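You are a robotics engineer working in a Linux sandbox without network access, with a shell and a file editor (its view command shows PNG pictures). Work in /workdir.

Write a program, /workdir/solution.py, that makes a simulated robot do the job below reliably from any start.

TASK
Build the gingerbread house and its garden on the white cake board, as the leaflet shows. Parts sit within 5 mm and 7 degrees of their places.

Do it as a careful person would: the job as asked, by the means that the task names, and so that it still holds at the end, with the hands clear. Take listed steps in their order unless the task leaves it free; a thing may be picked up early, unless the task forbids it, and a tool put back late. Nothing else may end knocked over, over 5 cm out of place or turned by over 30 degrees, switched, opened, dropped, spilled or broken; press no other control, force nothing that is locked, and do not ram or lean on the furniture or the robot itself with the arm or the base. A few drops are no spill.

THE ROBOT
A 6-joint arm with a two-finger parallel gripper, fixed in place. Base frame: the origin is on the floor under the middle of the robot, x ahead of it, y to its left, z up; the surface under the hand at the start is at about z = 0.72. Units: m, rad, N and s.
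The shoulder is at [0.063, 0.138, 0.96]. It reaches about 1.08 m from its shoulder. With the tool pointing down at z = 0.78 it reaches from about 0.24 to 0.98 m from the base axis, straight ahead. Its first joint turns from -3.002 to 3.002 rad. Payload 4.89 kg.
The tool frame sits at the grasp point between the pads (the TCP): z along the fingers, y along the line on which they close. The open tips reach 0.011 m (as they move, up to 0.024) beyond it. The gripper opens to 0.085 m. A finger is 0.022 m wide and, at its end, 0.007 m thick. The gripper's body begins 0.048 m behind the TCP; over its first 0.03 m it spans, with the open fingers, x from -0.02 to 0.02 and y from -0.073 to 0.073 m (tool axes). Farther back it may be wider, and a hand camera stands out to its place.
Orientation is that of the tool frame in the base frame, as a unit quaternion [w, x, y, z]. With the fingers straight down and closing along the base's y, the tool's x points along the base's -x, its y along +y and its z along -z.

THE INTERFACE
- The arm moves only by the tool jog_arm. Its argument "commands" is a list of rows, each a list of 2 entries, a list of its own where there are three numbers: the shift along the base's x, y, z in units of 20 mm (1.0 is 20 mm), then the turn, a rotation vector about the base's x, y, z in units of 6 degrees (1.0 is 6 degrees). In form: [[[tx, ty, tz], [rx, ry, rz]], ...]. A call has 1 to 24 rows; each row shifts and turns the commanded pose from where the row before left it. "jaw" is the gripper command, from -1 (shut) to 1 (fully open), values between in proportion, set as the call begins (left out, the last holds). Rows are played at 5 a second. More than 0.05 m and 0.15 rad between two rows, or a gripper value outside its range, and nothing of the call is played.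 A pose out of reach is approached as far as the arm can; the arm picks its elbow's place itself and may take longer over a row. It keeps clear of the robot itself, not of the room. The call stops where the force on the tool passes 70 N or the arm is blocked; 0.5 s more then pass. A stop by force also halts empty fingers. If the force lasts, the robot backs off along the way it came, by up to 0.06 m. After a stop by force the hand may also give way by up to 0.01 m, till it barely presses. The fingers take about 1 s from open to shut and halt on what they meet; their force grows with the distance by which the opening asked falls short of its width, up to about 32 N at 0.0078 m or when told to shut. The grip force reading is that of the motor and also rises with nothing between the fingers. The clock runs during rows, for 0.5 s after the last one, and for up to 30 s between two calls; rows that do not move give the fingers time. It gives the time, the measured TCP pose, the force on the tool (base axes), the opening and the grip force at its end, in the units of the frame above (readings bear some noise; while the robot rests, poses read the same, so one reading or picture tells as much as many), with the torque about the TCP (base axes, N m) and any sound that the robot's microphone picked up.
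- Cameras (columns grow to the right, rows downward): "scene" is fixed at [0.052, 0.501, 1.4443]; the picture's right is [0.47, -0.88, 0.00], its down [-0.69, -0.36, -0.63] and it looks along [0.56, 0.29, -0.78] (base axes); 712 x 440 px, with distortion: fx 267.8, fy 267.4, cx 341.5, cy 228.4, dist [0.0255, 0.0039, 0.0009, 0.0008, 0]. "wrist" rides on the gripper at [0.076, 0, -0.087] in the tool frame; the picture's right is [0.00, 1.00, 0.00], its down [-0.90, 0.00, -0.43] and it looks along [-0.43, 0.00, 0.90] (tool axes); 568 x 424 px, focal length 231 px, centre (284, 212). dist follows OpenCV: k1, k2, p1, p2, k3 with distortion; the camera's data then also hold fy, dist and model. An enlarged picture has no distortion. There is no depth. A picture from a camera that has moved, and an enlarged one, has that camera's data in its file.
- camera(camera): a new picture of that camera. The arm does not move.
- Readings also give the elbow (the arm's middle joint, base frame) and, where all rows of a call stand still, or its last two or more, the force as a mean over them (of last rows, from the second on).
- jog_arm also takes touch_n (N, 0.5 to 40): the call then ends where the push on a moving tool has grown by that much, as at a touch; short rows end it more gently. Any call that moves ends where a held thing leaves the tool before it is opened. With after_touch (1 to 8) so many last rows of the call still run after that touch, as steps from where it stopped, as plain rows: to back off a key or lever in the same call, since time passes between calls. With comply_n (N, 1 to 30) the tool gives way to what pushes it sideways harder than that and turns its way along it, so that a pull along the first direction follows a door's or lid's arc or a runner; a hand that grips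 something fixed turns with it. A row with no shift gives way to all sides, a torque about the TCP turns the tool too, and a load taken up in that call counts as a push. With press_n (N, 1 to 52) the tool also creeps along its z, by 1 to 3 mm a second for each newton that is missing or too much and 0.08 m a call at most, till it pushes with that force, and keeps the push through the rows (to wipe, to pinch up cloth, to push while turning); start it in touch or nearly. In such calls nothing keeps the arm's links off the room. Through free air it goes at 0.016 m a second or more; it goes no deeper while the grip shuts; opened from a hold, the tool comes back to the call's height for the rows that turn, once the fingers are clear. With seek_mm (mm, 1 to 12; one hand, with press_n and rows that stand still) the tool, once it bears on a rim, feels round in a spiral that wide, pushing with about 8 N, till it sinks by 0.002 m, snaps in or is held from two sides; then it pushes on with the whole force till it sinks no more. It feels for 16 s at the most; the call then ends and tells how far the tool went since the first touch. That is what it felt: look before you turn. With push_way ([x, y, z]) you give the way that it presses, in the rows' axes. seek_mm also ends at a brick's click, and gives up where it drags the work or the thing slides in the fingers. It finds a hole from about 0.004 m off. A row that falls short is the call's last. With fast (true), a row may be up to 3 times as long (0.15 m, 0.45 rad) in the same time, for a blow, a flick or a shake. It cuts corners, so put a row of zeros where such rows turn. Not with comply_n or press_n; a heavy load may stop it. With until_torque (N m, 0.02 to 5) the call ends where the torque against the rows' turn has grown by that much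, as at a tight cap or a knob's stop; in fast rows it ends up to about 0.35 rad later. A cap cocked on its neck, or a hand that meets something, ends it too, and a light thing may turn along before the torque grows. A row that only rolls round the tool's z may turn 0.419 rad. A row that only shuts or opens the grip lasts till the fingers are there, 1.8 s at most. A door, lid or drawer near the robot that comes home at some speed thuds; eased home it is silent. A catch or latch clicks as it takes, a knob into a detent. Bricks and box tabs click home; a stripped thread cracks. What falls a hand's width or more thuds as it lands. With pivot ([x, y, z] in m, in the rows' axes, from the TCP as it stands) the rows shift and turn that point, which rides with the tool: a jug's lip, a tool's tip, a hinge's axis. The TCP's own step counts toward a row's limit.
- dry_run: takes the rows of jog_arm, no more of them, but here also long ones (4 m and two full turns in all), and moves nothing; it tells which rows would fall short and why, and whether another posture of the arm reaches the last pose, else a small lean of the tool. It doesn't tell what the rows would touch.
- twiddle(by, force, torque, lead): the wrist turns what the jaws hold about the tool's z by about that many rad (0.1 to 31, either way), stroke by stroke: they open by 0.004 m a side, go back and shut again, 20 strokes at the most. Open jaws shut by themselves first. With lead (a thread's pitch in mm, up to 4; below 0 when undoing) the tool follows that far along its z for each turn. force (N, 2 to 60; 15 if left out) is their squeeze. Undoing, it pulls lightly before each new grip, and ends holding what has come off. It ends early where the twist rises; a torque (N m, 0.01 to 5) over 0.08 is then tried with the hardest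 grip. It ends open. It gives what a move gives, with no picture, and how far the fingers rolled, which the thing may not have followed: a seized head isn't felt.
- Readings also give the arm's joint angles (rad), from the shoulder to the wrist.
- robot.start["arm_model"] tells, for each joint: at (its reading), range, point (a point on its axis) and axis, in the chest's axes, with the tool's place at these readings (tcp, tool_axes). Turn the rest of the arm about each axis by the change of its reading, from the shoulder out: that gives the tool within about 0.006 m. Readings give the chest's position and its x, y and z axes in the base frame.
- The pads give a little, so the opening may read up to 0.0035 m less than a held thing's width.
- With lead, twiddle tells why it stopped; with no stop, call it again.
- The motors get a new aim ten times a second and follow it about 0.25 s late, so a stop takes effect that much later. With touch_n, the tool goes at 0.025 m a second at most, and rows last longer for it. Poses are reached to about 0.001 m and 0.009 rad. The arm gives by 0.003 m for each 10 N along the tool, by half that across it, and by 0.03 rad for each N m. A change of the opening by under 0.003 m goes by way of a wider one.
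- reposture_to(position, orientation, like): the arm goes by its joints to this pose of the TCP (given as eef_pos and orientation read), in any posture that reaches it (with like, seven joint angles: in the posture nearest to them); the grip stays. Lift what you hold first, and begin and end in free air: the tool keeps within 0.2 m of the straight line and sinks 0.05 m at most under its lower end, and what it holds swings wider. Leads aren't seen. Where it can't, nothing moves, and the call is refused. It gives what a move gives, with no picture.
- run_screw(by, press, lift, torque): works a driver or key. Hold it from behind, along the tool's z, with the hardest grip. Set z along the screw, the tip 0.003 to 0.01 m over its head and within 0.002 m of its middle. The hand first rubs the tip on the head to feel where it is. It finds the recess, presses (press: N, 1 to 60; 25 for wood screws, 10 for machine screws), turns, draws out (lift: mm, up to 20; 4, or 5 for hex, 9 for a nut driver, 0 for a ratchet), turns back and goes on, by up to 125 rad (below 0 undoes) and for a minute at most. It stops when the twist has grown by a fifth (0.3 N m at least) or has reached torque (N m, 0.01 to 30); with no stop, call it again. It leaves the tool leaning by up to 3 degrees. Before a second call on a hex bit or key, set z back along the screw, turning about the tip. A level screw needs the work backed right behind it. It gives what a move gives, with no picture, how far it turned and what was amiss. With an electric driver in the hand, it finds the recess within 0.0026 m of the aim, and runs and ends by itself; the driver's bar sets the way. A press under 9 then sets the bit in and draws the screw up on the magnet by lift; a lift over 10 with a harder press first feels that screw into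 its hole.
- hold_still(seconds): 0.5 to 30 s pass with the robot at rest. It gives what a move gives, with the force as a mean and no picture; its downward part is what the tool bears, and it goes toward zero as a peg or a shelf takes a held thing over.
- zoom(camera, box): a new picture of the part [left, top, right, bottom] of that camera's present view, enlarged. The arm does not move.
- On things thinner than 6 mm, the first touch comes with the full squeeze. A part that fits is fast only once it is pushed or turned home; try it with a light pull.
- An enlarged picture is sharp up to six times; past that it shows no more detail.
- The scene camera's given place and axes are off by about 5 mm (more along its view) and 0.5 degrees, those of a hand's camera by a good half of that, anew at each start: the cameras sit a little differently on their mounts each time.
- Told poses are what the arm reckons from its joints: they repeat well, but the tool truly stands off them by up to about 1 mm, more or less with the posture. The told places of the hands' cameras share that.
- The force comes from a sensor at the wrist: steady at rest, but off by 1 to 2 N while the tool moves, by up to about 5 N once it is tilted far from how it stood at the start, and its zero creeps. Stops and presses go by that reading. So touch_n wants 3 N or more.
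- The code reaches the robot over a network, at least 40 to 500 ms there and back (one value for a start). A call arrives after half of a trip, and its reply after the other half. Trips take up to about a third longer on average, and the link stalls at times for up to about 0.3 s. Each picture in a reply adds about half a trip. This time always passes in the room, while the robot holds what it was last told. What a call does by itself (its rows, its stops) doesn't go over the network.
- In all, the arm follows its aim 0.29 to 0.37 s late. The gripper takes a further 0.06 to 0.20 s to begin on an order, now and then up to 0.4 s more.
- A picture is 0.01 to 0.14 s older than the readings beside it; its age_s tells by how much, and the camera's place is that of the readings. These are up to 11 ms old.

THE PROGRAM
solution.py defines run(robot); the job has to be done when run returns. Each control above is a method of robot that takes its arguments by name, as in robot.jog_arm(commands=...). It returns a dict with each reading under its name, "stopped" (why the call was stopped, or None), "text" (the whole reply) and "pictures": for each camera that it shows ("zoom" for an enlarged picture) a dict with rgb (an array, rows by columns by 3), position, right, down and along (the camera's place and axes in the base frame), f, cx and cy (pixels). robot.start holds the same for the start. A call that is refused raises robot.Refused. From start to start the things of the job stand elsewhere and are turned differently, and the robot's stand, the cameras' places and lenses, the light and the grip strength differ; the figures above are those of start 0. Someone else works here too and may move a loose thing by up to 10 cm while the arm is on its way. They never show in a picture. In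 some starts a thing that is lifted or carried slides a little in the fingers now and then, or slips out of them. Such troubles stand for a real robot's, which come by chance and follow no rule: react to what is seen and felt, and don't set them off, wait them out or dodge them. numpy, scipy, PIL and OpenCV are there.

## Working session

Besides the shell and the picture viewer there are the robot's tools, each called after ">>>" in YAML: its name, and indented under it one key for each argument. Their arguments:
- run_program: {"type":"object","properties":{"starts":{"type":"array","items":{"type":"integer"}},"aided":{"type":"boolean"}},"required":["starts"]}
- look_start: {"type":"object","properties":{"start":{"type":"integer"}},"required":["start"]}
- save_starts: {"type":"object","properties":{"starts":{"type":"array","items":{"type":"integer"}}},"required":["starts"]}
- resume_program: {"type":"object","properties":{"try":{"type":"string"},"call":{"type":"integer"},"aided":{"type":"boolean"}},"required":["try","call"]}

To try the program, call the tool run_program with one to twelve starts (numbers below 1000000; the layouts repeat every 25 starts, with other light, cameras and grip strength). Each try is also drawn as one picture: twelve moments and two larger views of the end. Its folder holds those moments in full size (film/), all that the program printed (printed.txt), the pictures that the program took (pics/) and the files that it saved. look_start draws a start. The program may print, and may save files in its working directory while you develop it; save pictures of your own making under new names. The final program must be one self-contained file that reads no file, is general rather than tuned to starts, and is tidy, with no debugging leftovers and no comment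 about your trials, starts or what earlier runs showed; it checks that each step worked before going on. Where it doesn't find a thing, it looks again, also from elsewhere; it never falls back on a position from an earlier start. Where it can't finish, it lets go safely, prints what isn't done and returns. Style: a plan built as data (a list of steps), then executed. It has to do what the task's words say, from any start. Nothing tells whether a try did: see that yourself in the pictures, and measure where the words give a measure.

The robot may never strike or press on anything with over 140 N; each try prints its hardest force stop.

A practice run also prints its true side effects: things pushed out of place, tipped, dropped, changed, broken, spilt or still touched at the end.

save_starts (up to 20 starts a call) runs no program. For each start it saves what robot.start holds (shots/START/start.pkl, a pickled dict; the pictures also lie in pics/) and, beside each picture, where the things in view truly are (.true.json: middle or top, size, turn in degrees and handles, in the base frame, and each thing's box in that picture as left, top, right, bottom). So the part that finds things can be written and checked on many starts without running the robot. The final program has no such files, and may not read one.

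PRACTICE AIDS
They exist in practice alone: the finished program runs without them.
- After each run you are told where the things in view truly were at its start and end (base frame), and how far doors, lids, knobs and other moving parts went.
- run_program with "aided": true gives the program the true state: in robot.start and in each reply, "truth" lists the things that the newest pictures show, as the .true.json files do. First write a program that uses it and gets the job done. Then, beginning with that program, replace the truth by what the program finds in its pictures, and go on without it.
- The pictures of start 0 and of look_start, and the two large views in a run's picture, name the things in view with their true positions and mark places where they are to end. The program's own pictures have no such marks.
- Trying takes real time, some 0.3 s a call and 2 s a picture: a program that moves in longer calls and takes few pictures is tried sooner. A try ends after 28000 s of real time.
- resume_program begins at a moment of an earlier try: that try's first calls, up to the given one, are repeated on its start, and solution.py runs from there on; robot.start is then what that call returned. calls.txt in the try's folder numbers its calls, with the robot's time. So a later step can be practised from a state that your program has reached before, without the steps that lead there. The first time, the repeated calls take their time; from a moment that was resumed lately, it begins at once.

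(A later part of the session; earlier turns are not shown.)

>>> run_program:
  starts: [693,696,699,685,670,668]

```text
start 693: the program ran to its end; ended at 754 s after 349 calls; force stops 0; side effects: none; picture: runs/035_start693/film.png
truly, at the start (base frame, m): slotted cake board middle [0.453, 0.441, 0.729], turned 29.0 degrees; gingerbread gable middle [0.24, 0.719, 0.781], turned -47.0 degrees; gingerbread wall middle [0.176, 0.678, 0.759], turned -47.0 degrees; gingerbread roof middle [0.636, 0.253, 0.738], turned -125.0 degrees; gingerbread fence middle [0.133, 0.629, 0.751], turned -47.0 degrees; tree biscuit foot middle [0.336, 0.617, 0.762], turned -47.0 degrees; tree biscuit tip middle [0.672, 0.375, 0.766], turned -45.0 degrees; pink lollipop middle [0.664, 0.016, 0.727], turned -5.0 degrees; gingerbread gable middle [0.295, 0.771, 0.781], turned -47.0 degrees; gingerbread wall middle [0.259, 0.59, 0.759], turned -47.0 degrees; gingerbread roof middle [0.76, 0.175, 0.738], turned 127.0 degrees; gingerbread fence middle [0.208, 0.549, 0.751], turned -47.0 degrees; tree biscuit foot middle [0.391, 0.669, 0.762], turned -47.0 degrees; tree biscuit tip middle [0.73, 0.317, 0.766], turned -45.0 degrees; pink lollipop middle [0.872, 0.182, 0.727], turned 19.0 degrees; gingerbread chimney middle [0.5, 0.148, 0.731], turned 142.0 degrees
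truly, at the end (base frame, m): slotted cake board middle [0.453, 0.441, 0.729], turned 30.0 degrees; gingerbread gable middle [0.415, 0.508, 0.777], turned -150.0 degrees; gingerbread roof middle [0.636, 0.253, 0.738], turned -125.0 degrees; gingerbread fence middle [0.133, 0.629, 0.751], turned -47.0 degrees; tree biscuit foot middle [0.376, 0.362, 0.759], turned -151.0 degrees; tree biscuit tip middle [0.672, 0.375, 0.766], turned -45.0 degrees; pink lollipop middle [0.664, 0.016, 0.727], turned -5.0 degrees; gingerbread gable middle [0.457, 0.434, 0.777], turned -151.0 degrees; gingerbread wall middle [0.395, 0.447, 0.755], turned -60.0 degrees; gingerbread roof middle [0.76, 0.175, 0.738], turned 127.0 degrees; gingerbread fence middle [0.425, 0.319, 0.747], turned -151.0 degrees; tree biscuit foot middle [0.391, 0.669, 0.763], turned -47.0 degrees; tree biscuit tip middle [0.73, 0.317, 0.766], turned -45.0 degrees; pink lollipop middle [0.872, 0.182, 0.727], turned 19.0 degrees; gingerbread chimney middle [0.5, 0.148, 0.731], turned 142.0 degrees; red gumdrop middle [0.819, 0.117, 0.73], turned 175.0 degrees
ABORT one pass

start 696: the program ran to its end; ended at 760 s after 392 calls; force stops 0; side effects: none; picture: runs/035_start696/film.png
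truly, at the start (base frame, m): slotted cake board middle [0.553, 0.461, 0.729], turned -40.0 degrees; gingerbread gable middle [0.294, 0.73, 0.781], turned -42.0 degrees; gingerbread wall middle [0.234, 0.683, 0.759], turned -42.0 degrees; gingerbread roof middle [0.716, 0.301, 0.738], turned -128.0 degrees; gingerbread fence middle [0.194, 0.632, 0.751], turned -42.0 degrees; tree biscuit foot middle [0.398, 0.636, 0.762], turned -42.0 degrees; tree biscuit tip middle [0.752, 0.364, 0.766], turned -45.0 degrees; pink lollipop middle [0.727, -0.032, 0.722], turned 158.0 degrees; gingerbread gable middle [0.345, 0.786, 0.781], turned -42.0 degrees; gingerbread wall middle [0.323, 0.603, 0.759], turned -42.0 degrees; gingerbread roof middle [0.909, 0.118, 0.734], turned 82.0 degrees; gingerbread fence middle [0.276, 0.558, 0.751], turned -42.0 degrees; tree biscuit foot middle [0.448, 0.692, 0.762], turned -42.0 degrees; tree biscuit tip middle [0.809, 0.305, 0.766], turned -45.0 degrees; pink lollipop middle [0.657, 0.14, 0.736], turned 50.0 degrees; gingerbread chimney middle [0.858, 0.336, 0.741], turned 85.0 degrees
truly, at the end (base frame, m): slotted cake board middle [0.553, 0.461, 0.729], turned -40.0 degrees; gingerbread gable middle [0.603, 0.521, 0.777], turned 140.0 degrees; gingerbread wall middle [0.611, 0.457, 0.755], turned 50.0 degrees; gingerbread roof middle [0.716, 0.301, 0.738], turned -128.0 degrees; gingerbread fence middle [0.194, 0.632, 0.751], turned -42.0 degrees; tree biscuit foot middle [0.452, 0.506, 0.759], turned 140.0 degrees; tree biscuit tip middle [0.752, 0.364, 0.766], turned -45.0 degrees; pink lollipop middle [0.727, -0.032, 0.722], turned 158.0 degrees; gingerbread gable middle [0.548, 0.455, 0.777], turned 140.0 degrees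; gingerbread wall middle [0.539, 0.518, 0.755], turned -130.0 degrees; gingerbread roof middle [0.909, 0.118, 0.734], turned 82.0 degrees; gingerbread fence middle [0.429, 0.445, 0.747], turned 140.0 degrees; tree biscuit foot middle [0.448, 0.692, 0.763], turned -42.0 degrees; tree biscuit tip middle [0.809, 0.305, 0.766], turned -45.0 degrees; pink lollipop middle [0.657, 0.14, 0.736], turned 50.0 degrees; gingerbread chimney middle [0.858, 0.336, 0.741], turned 85.0 degrees
ABORT one pass

start 699: the program ran to its end; ended at 662 s after 327 calls; force stops 0; side effects: none; picture: runs/035_start699/film.png
truly, at the start (base frame, m): slotted cake board middle [0.419, 0.496, 0.729], turned -48.0 degrees; gingerbread gable middle [0.198, 0.769, 0.781], turned -44.0 degrees; gingerbread wall middle [0.137, 0.724, 0.759], turned -44.0 degrees; gingerbread roof middle [0.571, 0.316, 0.738], turned 20.0 degrees; gingerbread fence middle [0.095, 0.673, 0.751], turned -44.0 degrees; tree biscuit foot middle [0.299, 0.673, 0.762], turned -44.0 degrees; tree biscuit tip middle [0.636, 0.41, 0.766], turned -45.0 degrees; pink lollipop middle [0.814, 0.249, 0.727], turned 116.0 degrees; gingerbread gable middle [0.249, 0.824, 0.781], turned -44.0 degrees; gingerbread wall middle [0.224, 0.641, 0.759], turned -44.0 degrees; gingerbread roof middle [0.687, 0.209, 0.738], turned 66.0 degrees; gingerbread fence middle [0.175, 0.598, 0.751], turned -44.0 degrees; tree biscuit foot middle [0.351, 0.727, 0.762], turned -44.0 degrees; tree biscuit tip middle [0.694, 0.352, 0.766], turned -45.0 degrees; pink lollipop middle [0.71, 0.434, 0.727], turned 5.0 degrees; gingerbread chimney middle [0.654, 0.115, 0.75], turned 29.0 degrees
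truly, at the end (base frame, m): slotted cake board middle [0.419, 0.496, 0.729], turned -48.0 degrees; gingerbread gable middle [0.477, 0.549, 0.777], turned 132.0 degrees; gingerbread wall middle [0.477, 0.485, 0.755], turned 42.0 degrees; gingerbread roof middle [0.571, 0.316, 0.738], turned 20.0 degrees; gingerbread fence middle [0.096, 0.674, 0.751], turned -44.0 degrees; tree biscuit foot middle [0.326, 0.555, 0.759], turned -48.0 degrees; tree biscuit tip middle [0.636, 0.41, 0.766], turned -45.0 degrees; pink lollipop middle [0.814, 0.249, 0.727], turned 116.0 degrees; gingerbread gable middle [0.413, 0.492, 0.777], turned 132.0 degrees; gingerbread wall middle [0.414, 0.555, 0.755], turned -138.0 degrees; gingerbread roof middle [0.687, 0.209, 0.738], turned 66.0 degrees; gingerbread fence middle [0.294, 0.498, 0.747], turned -48.0 degrees; tree biscuit foot middle [0.351, 0.728, 0.763], turned -44.0 degrees; tree biscuit tip middle [0.694, 0.352, 0.766], turned -45.0 degrees; pink lollipop middle [0.71, 0.434, 0.727], turned 5.0 degrees; gingerbread chimney middle [0.654, 0.115, 0.75], turned 29.0 degrees
ABORT one pass

start 685: the program ran to its end; ended at 778 s after 330 calls; force stops 0; side effects: none; picture: runs/035_start685/film.png
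truly, at the start (base frame, m): slotted cake board middle [0.452, 0.358, 0.729], turned -46.0 degrees; gingerbread gable middle [0.233, 0.634, 0.781], turned -48.0 degrees; gingerbread wall middle [0.168, 0.594, 0.759], turned -48.0 degrees; gingerbread roof middle [0.738, 0.112, 0.738], turned -99.0 degrees; gingerbread fence middle [0.123, 0.547, 0.751], turned -48.0 degrees; tree biscuit foot middle [0.326, 0.53, 0.762], turned -48.0 degrees; tree biscuit tip middle [0.672, 0.304, 0.766], turned -45.0 degrees; pink lollipop middle [0.526, 0.085, 0.732], turned 105.0 degrees; gingerbread gable middle [0.289, 0.684, 0.781], turned -48.0 degrees; gingerbread wall middle [0.248, 0.504, 0.759], turned -48.0 degrees; gingerbread roof middle [0.716, -0.058, 0.729], turned 44.0 degrees; gingerbread fence middle [0.196, 0.465, 0.751], turned -48.0 degrees; tree biscuit foot middle [0.382, 0.58, 0.762], turned -48.0 degrees; tree biscuit tip middle [0.73, 0.246, 0.766], turned -45.0 degrees; pink lollipop middle [0.871, 0.201, 0.727], turned 161.0 degrees; gingerbread chimney middle [0.808, 0.034, 0.741], turned 74.0 degrees
truly, at the end (base frame, m): slotted cake board middle [0.452, 0.358, 0.729], turned -46.0 degrees; gingerbread gable middle [0.508, 0.411, 0.777], turned 133.0 degrees; gingerbread wall middle [0.51, 0.348, 0.755], turned 44.0 degrees; gingerbread roof middle [0.738, 0.112, 0.738], turned -99.0 degrees; gingerbread fence middle [0.123, 0.547, 0.751], turned -48.0 degrees; tree biscuit foot middle [0.357, 0.413, 0.759], turned 133.0 degrees; tree biscuit tip middle [0.672, 0.304, 0.766], turned -45.0 degrees; pink lollipop middle [0.526, 0.085, 0.732], turned 105.0 degrees; gingerbread gable middle [0.446, 0.352, 0.777], turned 134.0 degrees; gingerbread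 wall middle [0.445, 0.415, 0.755], turned -136.0 degrees; gingerbread roof middle [0.716, -0.058, 0.729], turned 44.0 degrees; gingerbread fence middle [0.327, 0.355, 0.747], turned 133.0 degrees; tree biscuit foot middle [0.382, 0.579, 0.763], turned -48.0 degrees; tree biscuit tip middle [0.73, 0.246, 0.766], turned -45.0 degrees; pink lollipop middle [0.871, 0.201, 0.727], turned 161.0 degrees; gingerbread chimney middle [0.808, 0.034, 0.741], turned 74.0 degrees
ABORT one pass

start 670: the program ran to its end; ended at 689 s after 321 calls; force stops 0; side effects: none; picture: runs/035_start670/film.png
truly, at the start (base frame, m): slotted cake board middle [0.434, 0.463, 0.729], turned 48.0 degrees; gingerbread gable middle [0.193, 0.747, 0.781], turned -45.0 degrees; gingerbread wall middle [0.131, 0.704, 0.759], turned -45.0 degrees; gingerbread roof middle [0.581, 0.322, 0.738], turned -59.0 degrees; gingerbread fence middle [0.088, 0.654, 0.751], turned -45.0 degrees; tree biscuit foot middle [0.292, 0.648, 0.762], turned -45.0 degrees; tree biscuit tip middle [0.636, 0.41, 0.766], turned -45.0 degrees; pink lollipop middle [0.772, 0.405, 0.727], turned -148.0 degrees; gingerbread gable middle [0.246, 0.8, 0.781], turned -45.0 degrees; gingerbread wall middle [0.216, 0.619, 0.759], turned -45.0 degrees; gingerbread roof middle [0.808, 0.136, 0.729], turned -46.0 degrees; gingerbread fence middle [0.166, 0.576, 0.751], turned -45.0 degrees; tree biscuit foot middle [0.345, 0.701, 0.762], turned -45.0 degrees; tree biscuit tip middle [0.694, 0.352, 0.766], turned -45.0 degrees; pink lollipop middle [0.818, 0.248, 0.727], turned 141.0 degrees; gingerbread chimney middle [0.491, 0.183, 0.741], turned 127.0 degrees
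truly, at the end (base frame, m): slotted cake board middle [0.434, 0.463, 0.729], turned 48.0 degrees; gingerbread gable middle [0.374, 0.517, 0.778], turned -132.0 degrees; gingerbread wall middle [0.439, 0.522, 0.755], turned 138.0 degrees; gingerbread roof middle [0.581, 0.322, 0.738], turned -59.0 degrees; gingerbread fence middle [0.088, 0.654, 0.751], turned -45.0 degrees; tree biscuit foot middle [0.385, 0.364, 0.759], turned -132.0 degrees; tree biscuit tip middle [0.636, 0.41, 0.766], turned -45.0 degrees; pink lollipop middle [0.772, 0.405, 0.727], turned -148.0 degrees; gingerbread gable middle [0.44, 0.458, 0.777], turned -132.0 degrees; gingerbread wall middle [0.377, 0.452, 0.755], turned -42.0 degrees; gingerbread roof middle [0.808, 0.136, 0.729], turned -46.0 degrees; gingerbread fence middle [0.445, 0.338, 0.747], turned -132.0 degrees; tree biscuit foot middle [0.345, 0.701, 0.763], turned -45.0 degrees; tree biscuit tip middle [0.694, 0.352, 0.766], turned -45.0 degrees; pink lollipop middle [0.818, 0.248, 0.727], turned 141.0 degrees; gingerbread chimney middle [0.491, 0.183, 0.741], turned 127.0 degrees
ABORT one pass

start 668: the program ran to its end; ended at 733 s after 383 calls; force stops 0; side effects: none; picture: runs/035_start668/film.png
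truly, at the start (base frame, m): slotted cake board middle [0.453, 0.441, 0.729], turned 29.0 degrees; gingerbread gable middle [0.24, 0.719, 0.781], turned -47.0 degrees; gingerbread wall middle [0.176, 0.678, 0.759], turned -47.0 degrees; gingerbread roof middle [0.636, 0.253, 0.738], turned -125.0 degrees; gingerbread fence middle [0.133, 0.629, 0.751], turned -47.0 degrees; tree biscuit foot middle [0.336, 0.617, 0.762], turned -47.0 degrees; tree biscuit tip middle [0.672, 0.375, 0.766], turned -45.0 degrees; pink lollipop middle [0.664, 0.016, 0.727], turned -5.0 degrees; gingerbread gable middle [0.295, 0.771, 0.781], turned -47.0 degrees; gingerbread wall middle [0.259, 0.59, 0.759], turned -47.0 degrees; gingerbread roof middle [0.76, 0.175, 0.738], turned 127.0 degrees; gingerbread fence middle [0.208, 0.549, 0.751], turned -47.0 degrees; tree biscuit foot middle [0.391, 0.669, 0.762], turned -47.0 degrees; tree biscuit tip middle [0.73, 0.317, 0.766], turned -45.0 degrees; pink lollipop middle [0.872, 0.182, 0.727], turned 19.0 degrees; gingerbread chimney middle [0.5, 0.148, 0.731], turned 142.0 degrees
truly, at the end (base frame, m): slotted cake board middle [0.453, 0.441, 0.729], turned 30.0 degrees; gingerbread gable middle [0.413, 0.511, 0.778], turned -150.0 degrees; gingerbread roof middle [0.636, 0.253, 0.738], turned -125.0 degrees; gingerbread fence middle [0.133, 0.63, 0.751], turned -47.0 degrees; tree biscuit foot middle [0.376, 0.362, 0.759], turned -150.0 degrees; tree biscuit tip middle [0.672, 0.375, 0.766], turned -45.0 degrees; pink lollipop middle [0.664, 0.016, 0.727], turned -5.0 degrees; gingerbread gable middle [0.457, 0.434, 0.777], turned -150.0 degrees; gingerbread wall middle [0.395, 0.448, 0.755], turned -60.0 degrees; gingerbread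 roof middle [0.76, 0.175, 0.738], turned 127.0 degrees; gingerbread fence middle [0.425, 0.318, 0.747], turned -150.0 degrees; tree biscuit tip middle [0.73, 0.317, 0.766], turned -45.0 degrees; pink lollipop middle [0.872, 0.182, 0.727], turned 19.0 degrees; gingerbread chimney middle [0.5, 0.148, 0.731], turned 142.0 degrees; red gumdrop middle [0.819, 0.117, 0.73], turned 175.0 degrees; yellow gumdrop middle [0.816, 0.357, 0.73], turned 143.0 degrees
ABORT one pass
```

```bash
cd /workdir/dev; python3 st.py 035 -a | cut -c1-210; for r in ../runs/035*/log.txt; do grep -A2 TWIST $r | grep TWIST | tr '\n' ' '; echo; done
```

```text
668 c32 back gable 0>0 L44(-0.5 0.8 0.0|0.0 -0.0 -0.4) TR: twisted PB @9.2 @9.1 @8.6 @8.9 @8.9 @8.7 @8.5 @8.4 @8.3 @8.1 @8.2 @7.7 @8.0 X9.5
668 c108 back gable 0>0 L121(0.5 0.9 0.0|0.0 0.0 -0.3) @0.4 T 0.8/0.3
668 c134 front gable 0>0 L146(0.4 0.8 0.0|0.0 0.0 -0.3) @0.7 T 0.5/0.1
668 c158 L wall 10>10 L170(-0.0 0.8 0.1|-0.0 0.0 -0.3) TR: twisted PB @0.5
668 c181 L wall 10>10 L194(0.4 0.7 0.1|0.0 0.0 -0.1) @0.5 T 1.1/0.4
668 c219 R wall 10>10 L232(0.0 0.7 0.0|0.0 0.0 -0.3) @1.7 T 0.8/0.1
668 c254 L foot 0>0 L267(0.1 0.6 5.1|-0.0 -0.0 0.1) TR: twisted PB @-0.2
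668 c282 L foot 0>0 L295(0.8 0.4 0.0|-0.0 0.0 0.1) @0.5 T 0.8/0.3
668 c306 L fence 0>0 L318(0.5 0.4 0.0|0.0 0.0 0.1) TR: twisted PB @0.4
668 c334 L fence 1>0 L347(0.0 0.4 0.0|0.0 0.0 0.2) @15.3 X15.3 X14.8 @15.4 X15.4 @0.7 T 0.3/0.1
668 smooth 0 ABORT one pass END c383 t732 real 1155
670 c32 back gable 0>0 L44(0.5 0.6 -0.0|0.0 -0.0 0.0) TR: twisted PB @0.3
670 c59 back gable 0>0 L72(0.5 0.6 0.0|0.0 -0.0 0.1) @0.2 T 0.8/0.3
670 c84 front gable 0>0 L96(0.1 0.4 -0.0|0.0 -0.0 0.1) @0.0 T 0.9/0.2
670 c110 L wall 10>10 L122(0.5 0.6 0.0|0.0 0.0 -0.0) TR: twisted PB @0.4
670 c135 L wall 10>10 L148(0.1 0.5 0.0|0.0 0.0 0.0) @0.7 T 1.1/0.2
670 c169 R wall 10>10 L182(0.2 0.4 0.0|0.0 0.0 -0.1) X11.8 @0.5 T 0.8/0.2
670 c220 L foot 0>0 L232(-1.2 0.6 3.0|-0.0 -0.3 0.1) TR: twisted PB @-1.3
670 c243 L foot 0>0 L256(0.1 0.2 -0.0|-0.0 0.0 0.1) @-0.3 T 0.7/0.2
670 c268 L fence 0>0 L280(0.2 0.4 0.0|0.0 0.0 0.2) TR: twisted PB @0.1
670 c292 L fence 1>0 L305(0.3 0.4 0.0|-0.0 0.0 0.2) @0.7 T 0.4/0.1
670 smooth 0 ABORT one pass END c321 t688 real 1007
685 c32 back gable 0>0 L45(0.1 -0.8 -0.0|0.0 -0.0 0.3) TR: twisted PB @4.9 @4.6 @4.3
685 c64 back gable 0>0 L78(0.2 -0.4 -0.0|0.0 -0.0 -0.1) @1.7 T 0.7/0.3
685 c91 front gable 0>0 L104(-0.1 -0.7 -0.0|0.0 -0.0 0.2) @1.1 T 0.6/0.2
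685 c116 L wall 10>10 L128(0.1 -0.7 -0.1|0.0 0.0 0.2) TR: twisted PB @5.6 @-0.8
685 c151 L wall 10>10 L164(-0.7 -0.6 -0.1|-0.0 -0.0 0.2) @0.3 T 0.9/0.2
685 c185 R wall 10>10 L197(1.1 -0.8 0.0|-0.0 0.0 0.4) @1.0 T 0.9/0.4
685 c216 L foot 0>0 L229(0.0 -0.5 0.0|0.0 -0.0 -0.3) TR: twisted PB @-0.1
685 c245 L foot 0>0 L259(-0.1 -0.4 -0.0|0.0 -0.0 -0.2) @12.4 @0.4 T 0.4/0.1
685 c274 L fence 0>0 L287(-0.3 -0.5 0.0|-0.0 -0.0 -0.2) TR: twisted PB @-1.4
685 c303 L fence 0>0 L317(-0.3 -0.4 0.0|-0.0 -0.0 -0.2) @-0.0 T 0.5/0.4
685 smooth 0 ABORT one pass END c330 t777 real 1166
693 c61 back gable 0>0 L73(-0.1 -0.5 0.0|0.0 0.0 -0.1) TR: twisted PB @2.4
693 c85 back gable 0>0 L98(0.2 -0.5 0.0|-0.0 -0.0 -0.1) @0.6 T 0.6/0.2
693 c110 front gable 0>0 L122(-0.1 -0.4 0.0|-0.0 0.0 -0.1) @0.5 T 0.7/0.1
693 c137 L wall 10>10 L149(-0.4 -0.5 0.0|-0.0 0.0 -0.0) TR: twisted PB @-1.3
693 c162 L wall 10>10 L175(-0.2 -0.3 0.0|-0.0 0.0 -0.0) @1.3 T 0.9/0.2
693 c198 R wall 10>10 L211(-0.3 -0.3 2.5|-0.0 0.0 -0.2) @1.4 T 1.0/0.2
693 c235 L foot 0>0 L248(-0.3 -0.4 -0.1|-0.0 0.0 -0.2) TR: twisted PB @0.1
693 c263 L foot 0>0 L276(-0.1 -0.2 -0.0|0.0 0.0 -0.2) @12.8 @13.1 @13.0 @0.4 T 0.7/0.0
693 c300 L fence 0>0 L312(-0.0 -0.3 0.0|0.0 0.0 -0.2) TR: twisted PB @0.5
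693 c324 L fence 0>0 L337(0.1 -0.3 0.0|-0.0 0.0 -0.2) @0.5 T 0.5/0.2
693 smooth 0 ABORT one pass END c349 t753 real 1062
696 c32 back gable 0>0 L45(0.1 0.6 0.0|-0.0 -0.0 0.8) TR: twisted PB steerT X15.8
696 c56 back gable 0>0 L70(-0.0 0.4 -0.0|0.0 -0.0 -0.0) @0.5 T 0.7/0.2
696 c86 front gable 0>0 L99(0.1 0.4 -0.0|-0.0 -0.0 -0.1) @0.1 T 0.8/0.2
696 c115 L wall 10>10 L127(0.4 0.3 0.9|0.0 3.0 0.1) TR: twisted PB @10.4 @10.1 @10.2 @2.4
696 c156 L wall 10>10 L169(-0.3 0.2 0.0|-0.0 0.0 0.1) @1.0 T 0.9/0.2
696 c195 R wall 10>10 L207(-0.7 0.3 -0.0|-0.0 -0.0 0.0) @0.2 T 1.1/0.3
696 c229 L foot 0>0 L242(0.1 0.5 0.0|-0.0 -0.0 -0.4) TR: twisted PB @0.2
696 c258 L foot 0>0 L272(0.1 0.3 -0.0|-0.0 0.0 -0.1) @12.1 @11.3 @12.0 @12.1 @-0.2 T 0.4/0.0
696 c301 L fence 0>0 L314(0.2 0.2 0.0|-0.0 0.0 0.1) TR: twisted PB @7.9 @7.2 @8.1 @-0.8
696 c338 L fence 0>0 L352(-0.1 0.2 -0.0|-0.0 -0.0 0.1) @15.1 X15.1 @15.3 X15.3 @15.4 X15.4 @0.5 T 0.6/0.1
696 smooth 0 ABORT one pass END c392 t760 real 1196
699 c32 back gable 0>0 L45(0.1 -0.0 0.0|-0.0 0.0 0.3) TR: twisted PB @-0.0
699 c58 back gable 0>0 L72(-0.3 -0.1 0.0|-0.0 0.0 0.2) @1.7 T 0.7/0.2
699 c88 front gable 0>0 L101(0.0 -0.0 -0.0|-0.0 0.0 0.2) @1.1 T 0.8/0.1
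699 c114 L wall 10>10 L126(0.7 -0.3 0.1|-0.0 0.0 0.4) TR: twisted PB @-0.9
699 c141 L wall 10>10 L154(0.3 -0.2 0.0|-0.0 0.0 0.1) @1.0 T 0.7/0.4
699 c176 R wall 10>10 L188(-0.7 -0.1 0.0|-0.0 -0.0 0.2) @0.8 T 0.7/0.2
699 c208 L foot 0>0 L220(0.3 -0.0 -0.0|-0.0 0.0 0.1) TR: twisted PB @8.6 @-0.0
699 c241 L foot 0>0 L254(-0.2 -0.1 -0.0|-0.0 -0.0 -0.0) @12.5 @0.5 T 0.5/0.1
699 c272 L fence 0>0 L284(0.2 -0.1 -0.0|-0.0 0.0 0.0) TR: twisted PB @0.8
699 c295 L fence 0>0 L308(0.0 -0.1 -0.0|-0.0 0.0 -0.0) @14.5 X14.5 @0.1 T 0.7/0.1
699 smooth 0 ABORT one pass END c327 t662 real 1047
   TWIST -11 F [-0.3  0.3 11. ]    TWIST -7 F [ 1.5 -2.7  7.2]    TWIST 9 F [-0.2 -0.5  2.4]    TWIST -10 F [-2.1 -1.3  8. ] 
   TWIST -8 F [-1.5 -0.4  3.6]    TWIST -6 F [ 1.6 -1.2  4.9]    TWIST -10 F [-0.7  0.3  0.3]    TWIST -10 F [-2.8 -1.3  7. ] 
   TWIST -11 F [ 0.  -0.7  5. ]    TWIST -8 F [-0.3 -0.8  4.4]    TWIST -9 F [-0.3  0.7  3.9]    TWIST -8 F [-2.   2.1  6.6] 
   TWIST 10 F [0.8 0.9 4.4]    TWIST -11 F [-0.1 -1.8  7.7]    TWIST -11 F [-1.5  0.5  5.8]    TWIST -9 F [-3.3 -1.2  9.2] 
   TWIST -10 F [-1.6  0.5 13.2]    TWIST 9 F [0.6 2.  7.2]    TWIST -7 F [-0.8  0.4  1.8]    TWIST -11 F [-3.5  2.   9.1] 
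   TWIST -6 F [-0.9  0.9  2.6]    TWIST -10 F [-0.4 -1.8  3.1]    TWIST 7 F [-0.7 -0.1  3.2]    TWIST 10 F [-2.8  1.7  4.6] 
```

```bash
cd /workdir; cat dev/mk.sh; dev/mk.sh; wc solution.py; python3 -c "import solution; print('ok')"; ls runs | tail -8
```

```text
#!/bin/bash
# mk.sh exp.py : solution.py = src + experiment
cd /workdir; cat src/*.py "$@" > solution.py; python3 -c "import ast;ast.parse(open('/workdir/solution.py').read())"
  2404  15762 124589 solution.py
ok
034_start696
034_start699
035_start668
035_start670
035_start685
035_start693
035_start696
035_start699
```

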